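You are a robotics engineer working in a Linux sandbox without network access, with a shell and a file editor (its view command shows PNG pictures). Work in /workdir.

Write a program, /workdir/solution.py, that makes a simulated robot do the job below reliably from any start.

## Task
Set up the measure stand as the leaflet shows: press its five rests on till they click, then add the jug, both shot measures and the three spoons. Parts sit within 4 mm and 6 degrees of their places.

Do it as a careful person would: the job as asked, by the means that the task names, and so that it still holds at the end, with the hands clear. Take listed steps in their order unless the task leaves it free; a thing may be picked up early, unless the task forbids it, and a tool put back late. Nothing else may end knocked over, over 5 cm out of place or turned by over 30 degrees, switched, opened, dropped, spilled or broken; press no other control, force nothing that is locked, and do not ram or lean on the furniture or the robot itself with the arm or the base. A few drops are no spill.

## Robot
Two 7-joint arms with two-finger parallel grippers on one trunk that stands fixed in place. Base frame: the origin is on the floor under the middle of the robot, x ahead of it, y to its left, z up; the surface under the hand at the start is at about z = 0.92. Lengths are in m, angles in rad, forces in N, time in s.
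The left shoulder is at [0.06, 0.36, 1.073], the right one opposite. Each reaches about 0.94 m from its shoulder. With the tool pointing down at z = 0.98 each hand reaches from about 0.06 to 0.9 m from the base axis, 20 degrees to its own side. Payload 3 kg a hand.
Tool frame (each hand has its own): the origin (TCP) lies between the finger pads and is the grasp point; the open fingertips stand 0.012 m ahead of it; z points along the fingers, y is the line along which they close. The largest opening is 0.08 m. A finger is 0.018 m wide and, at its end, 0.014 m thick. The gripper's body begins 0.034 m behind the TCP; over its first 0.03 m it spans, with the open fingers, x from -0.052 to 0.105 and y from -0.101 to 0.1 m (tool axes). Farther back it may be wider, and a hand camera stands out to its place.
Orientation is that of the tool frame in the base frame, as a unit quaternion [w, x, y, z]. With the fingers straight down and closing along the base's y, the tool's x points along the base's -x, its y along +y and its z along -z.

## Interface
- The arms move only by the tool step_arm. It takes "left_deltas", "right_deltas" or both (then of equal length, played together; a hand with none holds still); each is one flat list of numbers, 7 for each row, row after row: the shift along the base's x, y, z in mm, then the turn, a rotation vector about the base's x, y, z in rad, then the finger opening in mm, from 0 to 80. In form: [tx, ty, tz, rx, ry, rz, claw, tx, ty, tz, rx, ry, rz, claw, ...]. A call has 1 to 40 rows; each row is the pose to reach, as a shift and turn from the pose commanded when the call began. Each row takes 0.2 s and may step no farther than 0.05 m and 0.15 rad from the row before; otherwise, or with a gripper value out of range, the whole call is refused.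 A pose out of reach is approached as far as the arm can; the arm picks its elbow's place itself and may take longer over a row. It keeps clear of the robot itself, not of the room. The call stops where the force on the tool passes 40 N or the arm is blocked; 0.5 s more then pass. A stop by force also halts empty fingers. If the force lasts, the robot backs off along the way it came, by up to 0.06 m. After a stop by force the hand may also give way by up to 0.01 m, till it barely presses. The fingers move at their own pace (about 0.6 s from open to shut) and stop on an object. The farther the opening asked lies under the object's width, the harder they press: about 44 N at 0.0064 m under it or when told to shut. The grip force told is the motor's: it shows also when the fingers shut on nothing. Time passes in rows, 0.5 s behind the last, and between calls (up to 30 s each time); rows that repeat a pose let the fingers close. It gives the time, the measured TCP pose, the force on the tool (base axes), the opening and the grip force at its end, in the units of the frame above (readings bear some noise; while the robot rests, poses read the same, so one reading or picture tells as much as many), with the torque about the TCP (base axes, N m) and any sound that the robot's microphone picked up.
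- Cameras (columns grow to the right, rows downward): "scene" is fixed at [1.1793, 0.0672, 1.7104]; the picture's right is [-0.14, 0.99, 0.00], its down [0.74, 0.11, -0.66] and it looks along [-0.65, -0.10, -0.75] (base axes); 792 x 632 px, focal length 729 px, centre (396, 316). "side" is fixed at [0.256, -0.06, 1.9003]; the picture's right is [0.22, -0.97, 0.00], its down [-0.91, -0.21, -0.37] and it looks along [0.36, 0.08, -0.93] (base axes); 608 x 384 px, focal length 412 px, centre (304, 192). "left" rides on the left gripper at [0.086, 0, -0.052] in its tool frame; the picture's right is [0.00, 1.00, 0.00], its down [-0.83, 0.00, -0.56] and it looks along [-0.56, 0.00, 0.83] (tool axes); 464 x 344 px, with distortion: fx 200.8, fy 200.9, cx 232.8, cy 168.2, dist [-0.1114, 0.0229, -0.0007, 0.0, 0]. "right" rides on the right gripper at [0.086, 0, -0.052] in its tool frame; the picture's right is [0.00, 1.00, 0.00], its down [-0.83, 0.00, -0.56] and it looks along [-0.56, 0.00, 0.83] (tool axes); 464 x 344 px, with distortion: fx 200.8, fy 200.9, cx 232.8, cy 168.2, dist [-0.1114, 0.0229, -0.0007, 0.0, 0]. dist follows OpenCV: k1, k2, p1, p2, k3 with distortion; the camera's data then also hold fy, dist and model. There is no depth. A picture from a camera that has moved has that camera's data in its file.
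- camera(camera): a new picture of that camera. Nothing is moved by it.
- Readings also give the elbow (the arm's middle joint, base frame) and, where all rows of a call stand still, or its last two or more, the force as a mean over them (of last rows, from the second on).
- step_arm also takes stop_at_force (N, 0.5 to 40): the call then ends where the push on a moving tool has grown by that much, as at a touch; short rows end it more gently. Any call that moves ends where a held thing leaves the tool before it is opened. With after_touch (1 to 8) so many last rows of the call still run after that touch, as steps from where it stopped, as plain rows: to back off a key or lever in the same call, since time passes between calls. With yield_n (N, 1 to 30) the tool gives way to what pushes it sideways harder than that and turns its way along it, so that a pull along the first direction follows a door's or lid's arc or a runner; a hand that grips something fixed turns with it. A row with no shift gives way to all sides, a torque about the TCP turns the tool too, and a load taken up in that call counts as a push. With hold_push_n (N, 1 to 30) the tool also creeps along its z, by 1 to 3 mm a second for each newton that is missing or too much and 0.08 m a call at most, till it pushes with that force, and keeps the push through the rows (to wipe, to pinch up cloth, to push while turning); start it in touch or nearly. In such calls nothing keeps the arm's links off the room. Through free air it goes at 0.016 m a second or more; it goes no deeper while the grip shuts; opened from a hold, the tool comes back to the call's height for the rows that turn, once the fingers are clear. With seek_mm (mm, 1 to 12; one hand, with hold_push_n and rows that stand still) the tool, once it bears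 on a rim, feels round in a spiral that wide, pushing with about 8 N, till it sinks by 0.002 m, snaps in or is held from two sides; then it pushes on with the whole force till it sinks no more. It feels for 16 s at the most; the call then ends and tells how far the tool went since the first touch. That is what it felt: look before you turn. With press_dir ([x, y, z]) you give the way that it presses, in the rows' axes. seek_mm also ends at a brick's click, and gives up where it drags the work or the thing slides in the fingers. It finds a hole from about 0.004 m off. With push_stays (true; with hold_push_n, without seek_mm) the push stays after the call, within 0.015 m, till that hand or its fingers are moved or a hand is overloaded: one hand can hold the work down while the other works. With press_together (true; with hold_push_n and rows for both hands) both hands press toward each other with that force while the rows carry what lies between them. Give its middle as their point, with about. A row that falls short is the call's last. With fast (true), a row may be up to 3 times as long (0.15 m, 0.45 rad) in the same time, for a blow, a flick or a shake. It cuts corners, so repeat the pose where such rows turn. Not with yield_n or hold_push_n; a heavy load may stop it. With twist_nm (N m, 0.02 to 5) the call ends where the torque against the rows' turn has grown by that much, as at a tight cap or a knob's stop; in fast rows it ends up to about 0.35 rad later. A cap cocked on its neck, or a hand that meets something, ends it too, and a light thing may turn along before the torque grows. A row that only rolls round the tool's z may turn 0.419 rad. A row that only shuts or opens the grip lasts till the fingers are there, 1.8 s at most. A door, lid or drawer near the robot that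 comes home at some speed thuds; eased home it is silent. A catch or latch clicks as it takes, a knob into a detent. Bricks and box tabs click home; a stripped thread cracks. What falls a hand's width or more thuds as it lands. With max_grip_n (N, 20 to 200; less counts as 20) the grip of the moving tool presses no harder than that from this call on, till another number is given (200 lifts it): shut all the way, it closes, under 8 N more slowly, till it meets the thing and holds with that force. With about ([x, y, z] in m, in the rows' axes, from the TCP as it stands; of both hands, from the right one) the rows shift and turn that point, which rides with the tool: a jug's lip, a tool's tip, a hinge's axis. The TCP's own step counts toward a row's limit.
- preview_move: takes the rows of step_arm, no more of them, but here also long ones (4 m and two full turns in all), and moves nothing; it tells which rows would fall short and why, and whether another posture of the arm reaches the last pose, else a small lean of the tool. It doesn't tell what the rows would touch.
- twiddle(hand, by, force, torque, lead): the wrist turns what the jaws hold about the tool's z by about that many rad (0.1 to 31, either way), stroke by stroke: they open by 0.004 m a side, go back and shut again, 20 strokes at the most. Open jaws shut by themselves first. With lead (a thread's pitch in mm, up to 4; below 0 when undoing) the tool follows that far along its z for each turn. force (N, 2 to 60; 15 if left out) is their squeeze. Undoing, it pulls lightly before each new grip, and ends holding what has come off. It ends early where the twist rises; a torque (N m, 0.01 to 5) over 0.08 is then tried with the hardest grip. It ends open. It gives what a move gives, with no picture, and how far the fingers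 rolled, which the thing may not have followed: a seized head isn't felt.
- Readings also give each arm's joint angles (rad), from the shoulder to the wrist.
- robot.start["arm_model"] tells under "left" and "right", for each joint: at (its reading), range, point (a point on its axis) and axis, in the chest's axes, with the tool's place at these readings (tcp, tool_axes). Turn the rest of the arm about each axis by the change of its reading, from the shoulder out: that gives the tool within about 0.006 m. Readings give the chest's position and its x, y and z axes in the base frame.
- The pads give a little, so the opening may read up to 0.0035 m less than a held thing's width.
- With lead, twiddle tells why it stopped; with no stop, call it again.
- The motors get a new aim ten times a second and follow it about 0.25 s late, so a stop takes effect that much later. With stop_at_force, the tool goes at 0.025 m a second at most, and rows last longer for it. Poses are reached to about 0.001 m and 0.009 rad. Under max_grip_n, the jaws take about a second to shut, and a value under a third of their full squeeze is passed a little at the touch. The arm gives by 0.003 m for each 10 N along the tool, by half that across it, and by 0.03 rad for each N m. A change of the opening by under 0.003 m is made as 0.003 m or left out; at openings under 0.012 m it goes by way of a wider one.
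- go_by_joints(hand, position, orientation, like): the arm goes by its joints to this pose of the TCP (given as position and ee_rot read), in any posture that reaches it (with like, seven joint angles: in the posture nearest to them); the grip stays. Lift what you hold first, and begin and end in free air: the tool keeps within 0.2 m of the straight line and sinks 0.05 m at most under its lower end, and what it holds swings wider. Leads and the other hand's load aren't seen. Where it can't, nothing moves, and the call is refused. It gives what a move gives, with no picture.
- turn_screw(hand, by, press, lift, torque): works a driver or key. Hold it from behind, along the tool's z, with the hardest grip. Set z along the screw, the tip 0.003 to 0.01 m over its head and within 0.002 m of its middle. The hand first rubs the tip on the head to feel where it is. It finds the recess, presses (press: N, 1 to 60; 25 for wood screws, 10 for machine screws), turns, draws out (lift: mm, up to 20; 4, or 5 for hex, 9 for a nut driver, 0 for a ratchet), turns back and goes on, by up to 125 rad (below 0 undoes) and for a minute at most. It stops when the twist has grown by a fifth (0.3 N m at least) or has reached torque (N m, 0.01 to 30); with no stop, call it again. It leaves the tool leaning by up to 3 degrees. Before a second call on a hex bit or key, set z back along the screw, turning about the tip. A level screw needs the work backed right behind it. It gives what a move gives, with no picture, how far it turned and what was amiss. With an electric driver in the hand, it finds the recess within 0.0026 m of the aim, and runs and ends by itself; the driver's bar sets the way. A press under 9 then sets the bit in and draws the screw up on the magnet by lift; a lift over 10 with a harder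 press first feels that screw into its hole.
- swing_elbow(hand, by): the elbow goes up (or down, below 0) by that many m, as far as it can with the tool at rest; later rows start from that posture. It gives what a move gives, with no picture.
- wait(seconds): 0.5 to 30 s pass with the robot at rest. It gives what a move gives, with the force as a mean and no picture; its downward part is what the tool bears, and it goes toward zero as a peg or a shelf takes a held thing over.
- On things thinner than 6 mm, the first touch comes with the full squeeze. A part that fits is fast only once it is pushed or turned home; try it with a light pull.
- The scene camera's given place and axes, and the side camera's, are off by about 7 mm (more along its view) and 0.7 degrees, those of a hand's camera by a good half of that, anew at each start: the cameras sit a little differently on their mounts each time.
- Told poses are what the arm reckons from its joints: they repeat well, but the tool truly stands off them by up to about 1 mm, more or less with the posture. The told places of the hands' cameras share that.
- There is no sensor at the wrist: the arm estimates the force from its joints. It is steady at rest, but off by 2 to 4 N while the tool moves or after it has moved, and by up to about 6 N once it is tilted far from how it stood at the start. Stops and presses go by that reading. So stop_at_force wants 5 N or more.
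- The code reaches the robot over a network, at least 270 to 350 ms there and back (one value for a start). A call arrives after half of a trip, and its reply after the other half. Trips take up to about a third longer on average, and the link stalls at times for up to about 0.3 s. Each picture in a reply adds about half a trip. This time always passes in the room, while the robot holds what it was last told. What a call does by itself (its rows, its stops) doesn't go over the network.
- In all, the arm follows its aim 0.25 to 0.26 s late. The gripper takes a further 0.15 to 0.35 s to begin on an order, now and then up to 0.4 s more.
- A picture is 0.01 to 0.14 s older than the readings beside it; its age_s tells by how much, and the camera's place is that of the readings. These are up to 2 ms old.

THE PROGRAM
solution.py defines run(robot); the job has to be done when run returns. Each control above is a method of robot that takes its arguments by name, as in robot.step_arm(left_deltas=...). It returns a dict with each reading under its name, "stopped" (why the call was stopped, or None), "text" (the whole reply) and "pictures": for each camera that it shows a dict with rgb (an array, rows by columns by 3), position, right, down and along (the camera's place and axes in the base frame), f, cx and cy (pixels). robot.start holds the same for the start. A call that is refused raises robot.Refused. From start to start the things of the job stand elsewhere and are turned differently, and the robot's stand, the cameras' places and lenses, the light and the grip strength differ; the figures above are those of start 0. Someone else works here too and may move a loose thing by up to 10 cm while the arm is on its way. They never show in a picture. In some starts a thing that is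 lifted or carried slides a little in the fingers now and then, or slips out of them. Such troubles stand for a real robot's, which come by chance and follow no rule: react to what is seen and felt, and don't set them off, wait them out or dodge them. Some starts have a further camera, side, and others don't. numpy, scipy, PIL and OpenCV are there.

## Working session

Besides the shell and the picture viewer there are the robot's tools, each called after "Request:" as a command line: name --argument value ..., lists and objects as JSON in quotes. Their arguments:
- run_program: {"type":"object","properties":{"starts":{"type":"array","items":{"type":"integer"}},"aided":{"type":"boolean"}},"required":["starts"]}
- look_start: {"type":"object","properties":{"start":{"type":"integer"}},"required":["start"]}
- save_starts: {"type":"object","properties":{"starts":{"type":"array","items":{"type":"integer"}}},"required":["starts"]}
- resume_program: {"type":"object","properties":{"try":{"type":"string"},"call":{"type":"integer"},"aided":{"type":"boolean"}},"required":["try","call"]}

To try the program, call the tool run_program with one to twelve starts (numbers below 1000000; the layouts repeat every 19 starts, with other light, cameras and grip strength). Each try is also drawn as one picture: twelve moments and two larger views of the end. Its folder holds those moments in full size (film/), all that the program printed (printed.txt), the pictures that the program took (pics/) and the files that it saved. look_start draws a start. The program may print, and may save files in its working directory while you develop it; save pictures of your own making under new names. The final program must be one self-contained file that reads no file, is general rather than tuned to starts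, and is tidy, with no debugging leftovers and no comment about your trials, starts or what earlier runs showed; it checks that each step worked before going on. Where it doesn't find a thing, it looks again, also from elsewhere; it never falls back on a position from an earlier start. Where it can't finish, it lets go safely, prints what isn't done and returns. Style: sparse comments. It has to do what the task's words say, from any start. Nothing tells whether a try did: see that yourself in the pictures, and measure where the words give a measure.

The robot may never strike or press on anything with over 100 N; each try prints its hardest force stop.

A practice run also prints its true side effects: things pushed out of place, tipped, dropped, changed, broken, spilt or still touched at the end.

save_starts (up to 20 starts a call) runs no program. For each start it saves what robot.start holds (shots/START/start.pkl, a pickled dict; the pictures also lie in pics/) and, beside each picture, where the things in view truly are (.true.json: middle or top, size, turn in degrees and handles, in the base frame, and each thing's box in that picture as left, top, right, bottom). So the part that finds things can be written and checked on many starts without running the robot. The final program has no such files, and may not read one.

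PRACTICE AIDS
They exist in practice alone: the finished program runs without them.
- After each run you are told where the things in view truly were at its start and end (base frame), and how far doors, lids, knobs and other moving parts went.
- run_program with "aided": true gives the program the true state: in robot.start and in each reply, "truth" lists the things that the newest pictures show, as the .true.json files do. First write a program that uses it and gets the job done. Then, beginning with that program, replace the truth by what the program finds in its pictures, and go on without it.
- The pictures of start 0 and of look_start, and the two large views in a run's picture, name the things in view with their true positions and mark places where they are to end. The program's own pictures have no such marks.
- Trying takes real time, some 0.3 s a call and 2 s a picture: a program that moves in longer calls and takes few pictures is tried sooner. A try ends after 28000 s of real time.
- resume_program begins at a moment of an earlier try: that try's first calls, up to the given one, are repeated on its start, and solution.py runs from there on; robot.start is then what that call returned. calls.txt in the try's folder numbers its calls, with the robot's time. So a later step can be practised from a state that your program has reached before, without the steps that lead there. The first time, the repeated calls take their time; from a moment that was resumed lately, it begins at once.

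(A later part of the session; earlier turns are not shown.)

```bash
cd /workdir && cat dev/dbg.py dev/dv.py dev/head.py dev/exp.sh dev/lg.sh dev/p.py dev/t_hand.py dev/tn.py
```

```text
import pickle as _pk, time as _time, functools as _ft, traceback as _tb
_CAP=1700; _SHOTS=[]; _J=[None]; _TAG=['']; _T0=_time.time()
_TN={'fork rest':'brass fork rest','handle rest':'notched handle rest','small cup':'small spoon cup','large cup':'large spoon cup','tablespoon':'measuring tablespoon','teaspoon':'measuring teaspoon','bar spoon':'bar spoon','single measure':'single shot measure','double measure':'double shot measure','jug':'measuring jug'}
_LOG=open('log.txt','w')
def L(*a):
    print('%4.0f'%_J[0].rig.reply['time'],*a,file=_LOG,flush=True)
_print=print
def print(*a,**k):
    _print(*a,**k)
    if not k: _print('!!!!',*a,file=_LOG,flush=True)
def ps(T): return 'None' if T is None else '(%.1f %.1f %.1f y%.1f t%.1f)'%(*(T[:3,3]*1000),yaw_of(T)/DEG,tilt_of(T)/DEG)
def rel(T): return None if T is None else inv(_J[0].stand)@T
_cam=[None]
def _look(self,hand):
    arm=self.arms[hand]; r=self.robot.camera(camera=hand); picture=r['pictures'][hand]; _cam[0]=r.get('truth')
    v=View(picture,hand,arm.pose,arm.gap,self.mounts); v.idx=len(_SHOTS); J=_J[0]
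    d=dict(picture); d['rgb']=cv2.imencode('.png',np.ascontiguousarray(d['rgb']))[1]
    _SHOTS.append(dict(d,hand=hand,tcp=v.tool[:3,3].copy(),R=v.tool[:3,:3].copy(),gap=v.gap,mounts={k:m.copy() for k,m in self.mounts.items()},tag=_TAG[0],truth=_cam[0],stand=J.stand,board=J.board,anchor=J.anchor,parts=[(p.pose,p.done) for p in J.parts]))
    return v
Rig.look=_look
def terr(part):
    if not _cam[0] or part.pose is None: return ''
    c=[t for t in _cam[0] if t['name']==_TN[part.name]]
    if not c: return 'notruth'
    t=min(c,key=lambda t:np.linalg.norm(part.middle()-t['centre']))
    return 'err%s ty%s tt%s'%(np.round((part.middle()-t['centre'])*1000).astype(int).tolist(),t['yaw'],t['tilt'])
def _wrap(cls,name,before=None,after=None,tag=False):
    f=getattr(cls,name)
    @_ft.wraps(f)
    def g(self,*a,**k):
        old=_TAG[0]
        if tag: _TAG[0]=name+(':'+(a[0].part.name if hasattr(a[0],'part') else a[0].name) if a and (hasattr(a[0],'part') or hasattr(a[0],'name')) else '')
        c=before(self,*a,**k) if before else None
        try: r=f(self,*a,**k)
        finally: _TAG[0]=old
        if after: after(self,r,c,*a,**k)
        return r
    setattr(cls,name,g)
_ji=Job.__init__
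def _jinit(self,robot): _ji(self,robot); _J[0]=self
Job.__init__=_jinit
def _call(self,r,c,name,**k):
    if r['time']>_CAP: raise RuntimeError('time cap')
    hand='left' if 'left_deltas' in k else 'right'; a=self.arms[hand]
    if r.get('stopped') or r.get('heard') or 'hold_push_n' in k:
        L('    .',hand[0],{x:y for x,y in k.items() if 'deltas' not in x and x!='press_dir'},ps(rel(a.pose@DOWN)),'F',r[hand+'_force'],(r['stopped'] or '').split(': ',1)[-1][:70],r.get('heard') or '',[v for x,v in r.items() if 'went' in x] or '')
_wrap(Rig,'call',None,_call)
_wrap(Bench,'find_stand',None,lambda s,r,c,arm,**k:L('stand',arm.hand,ps(s.stand),'%.2f'%_SC[-1][1],np.round(offset(np.eye(4),s.rig.mounts[arm.hand])*1000,1)),True)
_wrap(Bench,'take_stock',None,None,True)
_wrap(Bench,'find_missing',lambda s,w:L('MISSING',[p.name for p in s.parts if p.pose is None]),None,True)
_wrap(Bench,'search',None,lambda s,r,c,*a:L('search #%d'%len(_SHOTS),'board',ps(rel(s.board)),' '.join(p.name[:2]+ps(rel(p.pose)) for p in s.parts if not p.done)))
_SC=[]
_ag=agreement
def agreement(shape,pose,views,hidden=None):
    a=_ag(shape,pose,views,hidden); _SC.append((shape,a)); return a
def _best(shape): return max([a for s,a in _SC if s is shape] or [-1])
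def _exa(s,r,c,part,arm,**k):
    L('examine',part.name,arm.hand[0],'#%d'%len(_SHOTS),'%.2f'%_best(part.shape),ps(rel(part.pose)),terr(part),'astray %.1f %.1f'%(part.astray(s.stand)[0]*1000,part.astray(s.stand)[1]/DEG) if part.pose is not None and part.astray(s.stand)[0]<.03 else '')
_wrap(Bench,'examine',lambda *a,**k:_SC.clear(),_exa,True)
_wrap(Bench,'lose',lambda s,p:L('LOSE',p.name,'%.2f'%_best(p.shape)))
_wrap(Bench,'follow_stand',lambda s,v:(s.stand,_SC.__len__()),lambda s,r,c,v:L('  stand #%d'%len(_SHOTS),r,'%.2f'%_SC[-1][1],ps(inv(c[0])@s.stand)))
def _pl(s,plan):
    g=plan.part.pose@plan.hold
    if isinstance(plan,Shove): L('SHOVE',plan.part.name,plan.arm.hand[0],ps(rel(g@DOWN)),np.round(plan.push*1000)); return
    L('FINAL' if plan.final else 'MOVE',plan.part.name,plan.arm.hand[0],'c%.1f'%plan.cost,ps(rel(g@DOWN)),'->',ps(rel(plan.goal@plan.hold@DOWN)),'w%.0f/%.0f'%(plan.width*1000,plan.opening*1000))
_wrap(Job,'transfer',_pl,None,True); _wrap(Job,'shove',_pl,None,True)
_wrap(Job,'approach',None,None,True); _wrap(Job,'carry',None,None,True)
_wrap(Part,'still_there',None,lambda p,r,c,v:L('  hover #%d'%len(_SHOTS),bool(r),'%.2f'%_SC[-1][1]) if not r or _SC[-1][1]<0.5 else None)
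_wrap(Part,'in_hand',lambda p,v:(p.pose,_ag(p.shape,p.pose,[v])),lambda p,r,c,v:L('  held #%d'%len(_SHOTS),'gap %.1f'%(v.gap*1000),'%.2f'%c[1],terr(p),'slid '+str(np.round(offset(inv(v.tool)@c[0],inv(v.tool)@r)/([DEG]*3+[MM]*3),1)) if r is not c[0] else ''))
_wrap(Job,'set_down',None,lambda s,r,c,arm,seat,*a:L('  down',np.round((arm.pose-seat)[:3,3]*1000,1),'F',arm.reading('force')))
_wrap(Job,'press',None,lambda s,r,c,arm,seat,*a:L('  pressed',np.round((arm.pose-seat)[:3,3]*1000,1)))
def _insp(s,r,c):
    L('inspect #%d'%len(_SHOTS),' | '.join('%s %s %.2f %.1f %.1f'%(p.name[:3],'ok' if p.done else 'NO',_best(p.shape),p.astray(s.stand)[0]*1000,p.astray(s.stand)[1]/DEG) for p in s.parts if not p.clicks))
_wrap(Job,'inspect',lambda *a,**k:_SC.clear(),_insp,True)
_cf=Arm.can_follow
def _canf(self,w):
    r=_cf(self,w)
    if not r:
        try: L('  PREVIEW',self.hand,ps(rel(w[-1]@DOWN)),len(self.path(w,0.2,0.6)),[l for l in self.rig.robot.preview_move(**self.rows(self.path(w,0.2,0.6)))['text'].split('\n') if not l.startswith(('left_','right_','chest','time'))])
        except Exception as e: L('  PREVIEW refused',e)
    return r
Arm.can_follow=_canf
_run=run
def run(robot):
    try: _run(robot)
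    except Exception: print(_tb.format_exc()[-900:])
    finally:
        L('end real %.0f cpu %.0f pics %d'%(_time.time()-_T0,_time.process_time(),len(_SHOTS))); _pk.dump(_SHOTS,open('shots.pkl','wb'))
import sys; sys.path.insert(0,'/workdir/dev')
from sol import *
from vw import load, grid
def mkviews(S,mounts=None):
    mounts=mounts or {'left':np.eye(4),'right':np.eye(4)}
    V=[]
    for s in S:
        T=np.eye(4); T[:3,:3]=s['R']; T[:3,3]=s['tcp']
        V.append(View(s,s['hand'],T,s.get('gap',0.08),mounts))
    return V
def show(view,items,sc=3,crop=True,pad=12,gam=1.0,size=None,base=None):
    im=(np.clip((view.rgb if base is None else np.dstack([base]*3))*0.85,0,1)**gam*255).astype('uint8').copy()
    im[~view.clear]=(im[~view.clear]*0.7+np.array([0,0,70])).astype('uint8')
    C=[Contour(s,p,view) for s,p in items]
    uv=np.vstack([c.uv for c in C]) if C else np.zeros((0,2))
    x0,y0,x1,y1=0,0,*SIZE
    if crop and len(uv):
        x0,y0=np.maximum(uv.min(0).astype(int)-pad,0); x1,y1=np.minimum(uv.max(0).astype(int)+pad,SIZE)
    if size: sc=min(size[0]/(x1-x0),size[1]/(y1-y0))
    im=cv2.resize(im[y0:y1,x0:x1],None,fx=sc,fy=sc,interpolation=cv2.INTER_CUBIC)
    for p in uv: cv2.circle(im,tuple(np.round(((p-[x0,y0]+0.5)*sc-0.5)*8).astype(int)),8,(255,0,255),-1,cv2.LINE_AA,3)
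    return im
def fitshape(make,p0,obs,free=None,iters=6,calib=False,reaches=(3,3,2,2,1.5,1.5),pw=0.02,colour=None):
    """obs: list of [pose,views,slack]; shape params by finite differences on nearest contour"""
    from scipy.spatial import cKDTree
    p=dict(p0); keys=free or list(p); priors=[o[0] for o in obs]
    for reach in reaches:
        sh=make(**p); alt=[make(**{**p,k:p[k]+0.2}) for k in keys]
        n=len(keys); N=n+6*len(obs)+12; A=np.zeros((N,N)); b=np.zeros(N)
        A[:n,:n]+=np.eye(n)*pw; b[:n]-=pw*np.array([p[k]-p0[k] for k in keys])
        mounts=obs[0][1][0].mounts
        for j,h in enumerate(HANDS):
            a=n+6*len(obs)+6*j; st=spread(.5,5)**-2.0*(1 if calib else 1e9)
            A[a:a+6,a:a+6]+=np.diag(st); b[a:a+6]-=st*offset(np.eye(4),mounts[h])*calib
        res=[]
        for i,(pose,views,slack) in enumerate(obs):
            a=n+6*i; A[a:a+6,a:a+6]+=np.diag(slack**-2.0); b[a:a+6]-=slack**-2.0*offset(priors[i],pose)
            for v in views:
                c=Contour(sh,pose,v,2.0)
                if len(c.uv)<4: continue
                g,s=c.search(v,reach,colour); w=s**2/(1+(g/(0.45*reach))**2)**2
                J=np.zeros((len(g),N))
                for k,al in enumerate(alt):
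                    c2=Contour(al,pose,v,0.5)
                    d,ix=cKDTree(np.c_[c2.points*2000,c2.normal*3]).query(np.c_[c.points*2000,c.normal*3])
                    J[:,k]=((c2.uv[ix]-c.uv)*c.normal).sum(1)/0.2*(d<2)
                J[:,a:a+6]=np.c_[np.cross(c.points-pose[:3,3],c.pull),c.pull]
                m=n+6*len(obs)+6*HANDS.index(v.hand)
                J[:,m:m+6]=-np.c_[np.cross(c.seen,c.pull_seen),c.pull_seen]
                A+=(J.T*w)@J; b+=(J.T*w)@g; res.append((np.sum(w*g*g),np.sum(w),len(w)))
        st=np.linalg.solve(A,b)
        for k,key in enumerate(keys): p[key]+=st[k]
        for i,o in enumerate(obs): o[0]=nudge(o[0],st[n+6*i:n+6*i+6])
        if calib:
            for j,h in enumerate(HANDS):
                a=n+6*len(obs)+6*j; mounts[h]=mounts[h]@nudge(np.eye(4),st[a:a+6])
    r=np.sum(res,0); print('rms',np.sqrt(r[0]/r[1]).round(3),'w',(r[1]/r[2]).round(2),{k:round(float(p[k]),2) for k in keys})
    return p
def ps(T): return '%s yaw %.1f tilt %.1f'%(np.round(T[:3,3]*1000,1),yaw_of(T)/DEG,tilt_of(T)/DEG)
def pm(m): return {h:(np.round(offset(np.eye(4),m[h])[:3]/DEG,2).tolist(),np.round(m[h][:3,3]*1000,2).tolist()) for h in m}
def raw(run,idx,n=4,sc=1,crop=None):
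    S=load(run); ims=[S[i]['rgb'] if crop is None else S[i]['rgb'][crop[1]:crop[3],crop[0]:crop[2]] for i in idx]
    grid(ims,n,'/workdir/v/a.png',sc)
import glob as _g
def loadrun(f):
    import pickle
    S=pickle.load(open(f,'rb')); mounts={k:v.copy() for k,v in S[-1]['mounts'].items()}
    V=mkviews(S,mounts)
    for v,s in zip(V,S): v.tag=s.get('tag'); v.truth=s.get('truth'); v.stand=s.get('stand')
    return V
def mosaic(V,h,step=0.0015):
    L=[v.from_above(v.rgb,TABLE+h) for v in V]
    im=sum(a*w[...,None] for a,w in L)/(sum(w for _,w in L)[...,None]+1e-3)
    return (np.clip(im*0.85,0,1)*255).astype('uint8')[::-1,::-1]
from vw import dec
_cache={}
def shots(run,lo=0,hi=None):
    import pickle
    if run not in _cache: _cache[run]=pickle.load(open(_g.glob(f'/workdir/runs/{run}*/shots.pkl')[0],'rb'))
    return _cache[run]
def view(run,i,mounts=None):
    """i as in the log: #i is the i-th picture (1-based)"""
    s=dec([shots(run)[i-1]])[0]; v=mkviews([s],mounts or {k:m.copy() for k,m in s['mounts'].items()})[0]; v.s=s; return v
def views(run,idx,mounts=None):
    mounts=mounts or {k:m.copy() for k,m in shots(run)[idx[-1]-1]['mounts'].items()}
    return [view(run,i,mounts) for i in idx]
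def pics(run,idx,n=4,sc=0.8,crop=None):
    ims=[]
    for i in idx:
        im=dec([shots(run)[i-1]])[0]['rgb'].copy()
        if crop: im=im[crop[1]:crop[3],crop[0]:crop[2]].copy()
        cv2.putText(im,str(i),(5,20),0,0.6,(255,0,255),2); ims.append(im)
    grid(ims,n,'/workdir/v/a.png',sc)
class _R:
    def __init__(s,robot):
        s.r=robot; s.Refused=robot.Refused; s.start=dict(robot.start)
        s.start.setdefault('arm_model',{'left':{'point':[[0.06,0.36,0.0]]},'right':{'point':[[0.06,-0.36,0.0]]}})
    def __getattr__(s,k): return getattr(s.r,k)
def boot(robot):
    j=Job(_R(robot)); j.stand=j.anchor=shift(0,0,TABLE); return j
def st(tag,a): print(tag,ps(a.pose@DOWN),'F',a.reading('force'),'M',a.reading('moment'),'gap %.1f'%(a.gap*1000),'gf',a.reading('grasp_force'),a.rig.reply.get('heard') or '',(a.rig.reply['stopped'] or '')[:60])
def tru(j,hand,*names):
    j.rig.look(hand); print('   ',[(t['name'][:9],t['centre'],t['yaw'],t['tilt']) for t in _cam[0] if any(n in t['name'] for n in names)])
def fin(): _pk.dump(_SHOTS,open('shots.pkl','wb'))
#!/bin/bash
cd /workdir; ./build.sh; cat dev/dbg.py $1 >> solution.py
#!/bin/bash
# lg.sh RUN FROM TO : compact log between sim times
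awk -v a=${2:-0} -v b=${3:-9999} '{ if ($1+0>0) t=$1+0; if (t>=a && t<=b) print }' /workdir/runs/$1*/log.txt | grep -v "^ *[0-9]* *stand #[0-9]* True" | sed -e "s/the force on the tool changed by as much as was asked.*/TOUCH/; s/it sank and bears again, or is held from two sides; the commanded pose/SANK/; s/'hold_push_n'/hp/; s/'stop_at_force'/sf/; s/'seek_mm'/seek/; s/; the commanded pose is now the measured one//; s/examine/ex/" | cut -c1-${W:-150}
import sys; sys.path.insert(0,'/workdir/dev')
from dv import *
ims=[]
for a in sys.argv[1:]:
    run,idx=a.split(':')
    for i in idx.split(','):
        im=dec([shots(run)[int(i)-1]])[0]['rgb'].copy(); cv2.putText(im,run[-2:]+'#'+i,(5,20),0,0.6,(255,0,255),2); ims.append(im)
grid(ims,min(len(ims),4 if len(ims)>6 else 3),'/workdir/v/a.png',1)
import sys,time,glob; sys.path.insert(0,'/workdir/dev')
from dv import *
import sol
from tn import TN
P0=make_parts(); n=0
for run in [d.split('/')[1] for a in sys.argv[1:] for d in sorted(glob.glob('runs/'+a+'*'))]:
    S=shots(run); o=[]
    for i,s in enumerate(S):
        if not s['tag'].startswith('carry'): continue
        nm=s['tag'].split(':')[1]; v=view(run,i+1)
        c=[(np.linalg.norm(pp[0][:3,3]-s['tcp']),k) for k,pp in enumerate(s['parts']) if P0[k].name==nm and pp[0] is not None]
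        part=P0[min(c)[1]]; part.pose=s['parts'][min(c)[1]][0]
        sc=[]; ag=sol.agreement
        sol.agreement=lambda *a:(sc.append(ag(*a)),sc[-1])[1]
        t0=time.time(); r=part.in_hand(v); sol.agreement=ag
        T=[t for t in s['truth'] if t['name']==TN[nm]]
        t=min(T,key=lambda t:np.linalg.norm(part.middle()-t['centre'])) if T else None
        e=lambda p:np.round((part.middle(p)-t['centre'])*1000).astype(int).tolist() if t else None
        slid=t and (e(part.pose)[2]>3)
        o.append('%s%.0f/%.0f'%(nm[:2],sc[0]*100,max(sc[1:])*100))
        if r is not None or slid: print('  **',run,i+1,nm,o[-1],'before',e(part.pose),'after',None if r is None else (e(r),round(tilt_of(r)/DEG)),t and t['tilt'],round(time.time()-t0,1))
    print(run,' '.join(o))
TN={'fork rest':'brass fork rest','handle rest':'notched handle rest','small cup':'small spoon cup','large cup':'large spoon cup','tablespoon':'measuring tablespoon','teaspoon':'measuring teaspoon','bar spoon':'bar spoon','single measure':'single shot measure','double measure':'double shot measure','jug':'measuring jug'}
```

```bash
cd /workdir && grep -h "held #" runs/013_start4[0-3]/log.txt | awk '{print $5}' | sort -n | uniq -c | tr '\n' ';'; echo; W=190 dev/lg.sh 013_start40 100 420 | head -70; grep -n "def upright" -A3 /tmp/src_013/g_parts.py
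```

```text
      1 2.7;      1 2.8;      1 2.9;      1 3.0;      2 3.2;      1 3.4;      1 3.5;      3 3.8;      4 5.4;      2 5.6;      2 5.7;      1 13.2;      1 13.4;      1 13.6;      1 13.7;      4 14.0;      5 14.1;      1 15.7;      2 16.5;      1 16.6;      1 17.3;      1 18.1;      2 27.0;      1 27.2;      1 27.3;      1 27.4;      1 30.5;      1 31.5;      1 32.2;      1 32.7;      1 33.4;      1 35.7;      1 35.9;      2 36.0;      1 36.2;      1 36.4;      1 36.5;      1 36.7;      1 36.9;      1 37.0;      1 41.3;      1 41.8;      1 42.2;      1 42.3;
 118 search #26 board (-173.3 -126.7 -1.7 y-0.1 t0.0) fo(-159.9 71.1 7.9 y-9.8 t83.1) fo(-174.0 -37.1 8.8 y1.0 t0.6) ha(-154.1 -212.5 16.0 y-16.3 t93.2) sm(-200.3 -147.9 5.7 y-102.9 t25.3) l
 158 ex fork rest r #29 0.81 (-158.4 72.7 6.4 y-21.9 t88.0) err[0, 0, -1] ty-110.0 tt90 
 158 MOVE fork rest r c2.8 (-166.2 52.5 15.6 y68.7 t8.0) -> (-301.1 77.2 16.8 y68.7 t10.0) w17/29
 180   held #31 gap 17.3 0.28 err[0, 0, -2] ty-115.0 tt92 
 183   down [ 0.2  0.1 -1.5] F [-0.4 -0.9  0.6]
 195 ex fork rest r #34 0.81 (-294.8 98.8 7.2 y-11.0 t89.5) err[0, 0, -1] ty160.0 tt90 
 195 MOVE fork rest r c4.6 (-302.2 78.2 17.3 y70.3 t30.5) -> (-301.7 89.5 23.2 y100.3 t55.0) w17/29
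 216   held #36 gap 16.6 0.17 err[1, -1, 0] ty108.0 tt5 
 218   down [ 0.2  0.3 -0.6] F [-0.9  0.8  2.1]
 240 ex fork rest l #39 0.75 (-300.7 82.4 0.1 y18.1 t0.6) err[0, -1, 0] ty108.0 tt0 
 240 FINAL fork rest l c0.7 (-301.1 82.3 39.0 y-161.9 t0.6) -> (-52.0 90.0 52.9 y0.0 t0.0) w6/18
 270   held #41 gap 5.4 0.17 err[-1, 0, -1] ty-90.0 tt1 
 279     . l {hp: 30} (-51.9 89.8 52.3 y-0.3 t0.7) F [-10.3, 3.0, 30.3]  snap 
 279   pressed [ 0.1 -0.2 -0.6]
 305 ex fork rest r #44 0.79 (-173.2 -37.1 6.5 y0.9 t0.4) err[0, 0, -1] ty-90.0 tt0 
 305 FINAL fork rest r c0.7 (-173.0 -37.2 45.4 y0.9 t0.4) -> (-52.0 -60.0 52.9 y0.0 t0.0) w6/18
 318   held #46 gap 5.4 0.29 err[0, 0, -2] ty-90.0 tt1 
 325     . r {sf: 7} (-52.0 -60.6 54.2 y-0.0 t0.3) F [-0.1, -0.4, 0.1] TOUCH
 327     . r {hp: 30} (-51.9 -60.5 53.1 y-0.0 t0.5) F [-9.5, -5.4, 29.2]  snap 
 327   pressed [ 0.1 -0.5  0.2]
 340 ex handle rest r #49 0.85 (-155.6 -211.8 14.6 y-15.5 t89.3) err[0, 0, -1] ty25.0 tt90 
 340 MOVE handle rest r c4.1 (-166.9 -252.4 24.8 y74.5 t27.3) -> (-357.9 -112.4 43.4 y74.5 t57.9) w28/33
 366   held #51 gap 27.2 0.24 err[0, -1, -1] ty75.0 tt4 
 372     . r {sf: 6} (-359.0 -112.6 44.4 y74.5 t58.0) F [0.2, 1.8, -3.1] TOUCH
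 372   down [-1.2 -0.2  1. ] F [ 0.2  1.8 -3.1]
 385 ex handle rest r #54 0.84 (-360.3 -118.3 -0.1 y164.6 t0.3) err[0, 0, -1] ty75.0 tt0 
 385 FINAL handle rest r c0.9 (-360.4 -118.4 28.8 y164.6 t0.3) -> (14.0 -75.0 42.9 y0.0 t0.0) w14/26
 415   held #56 gap 14.1 0.12 err[0, -1, -1] ty-90.0 tt0 
41:    def upright(self, pose):
42-        return pose[2, 2] > 0.75
43-
44-    def astray(self, stand):
```

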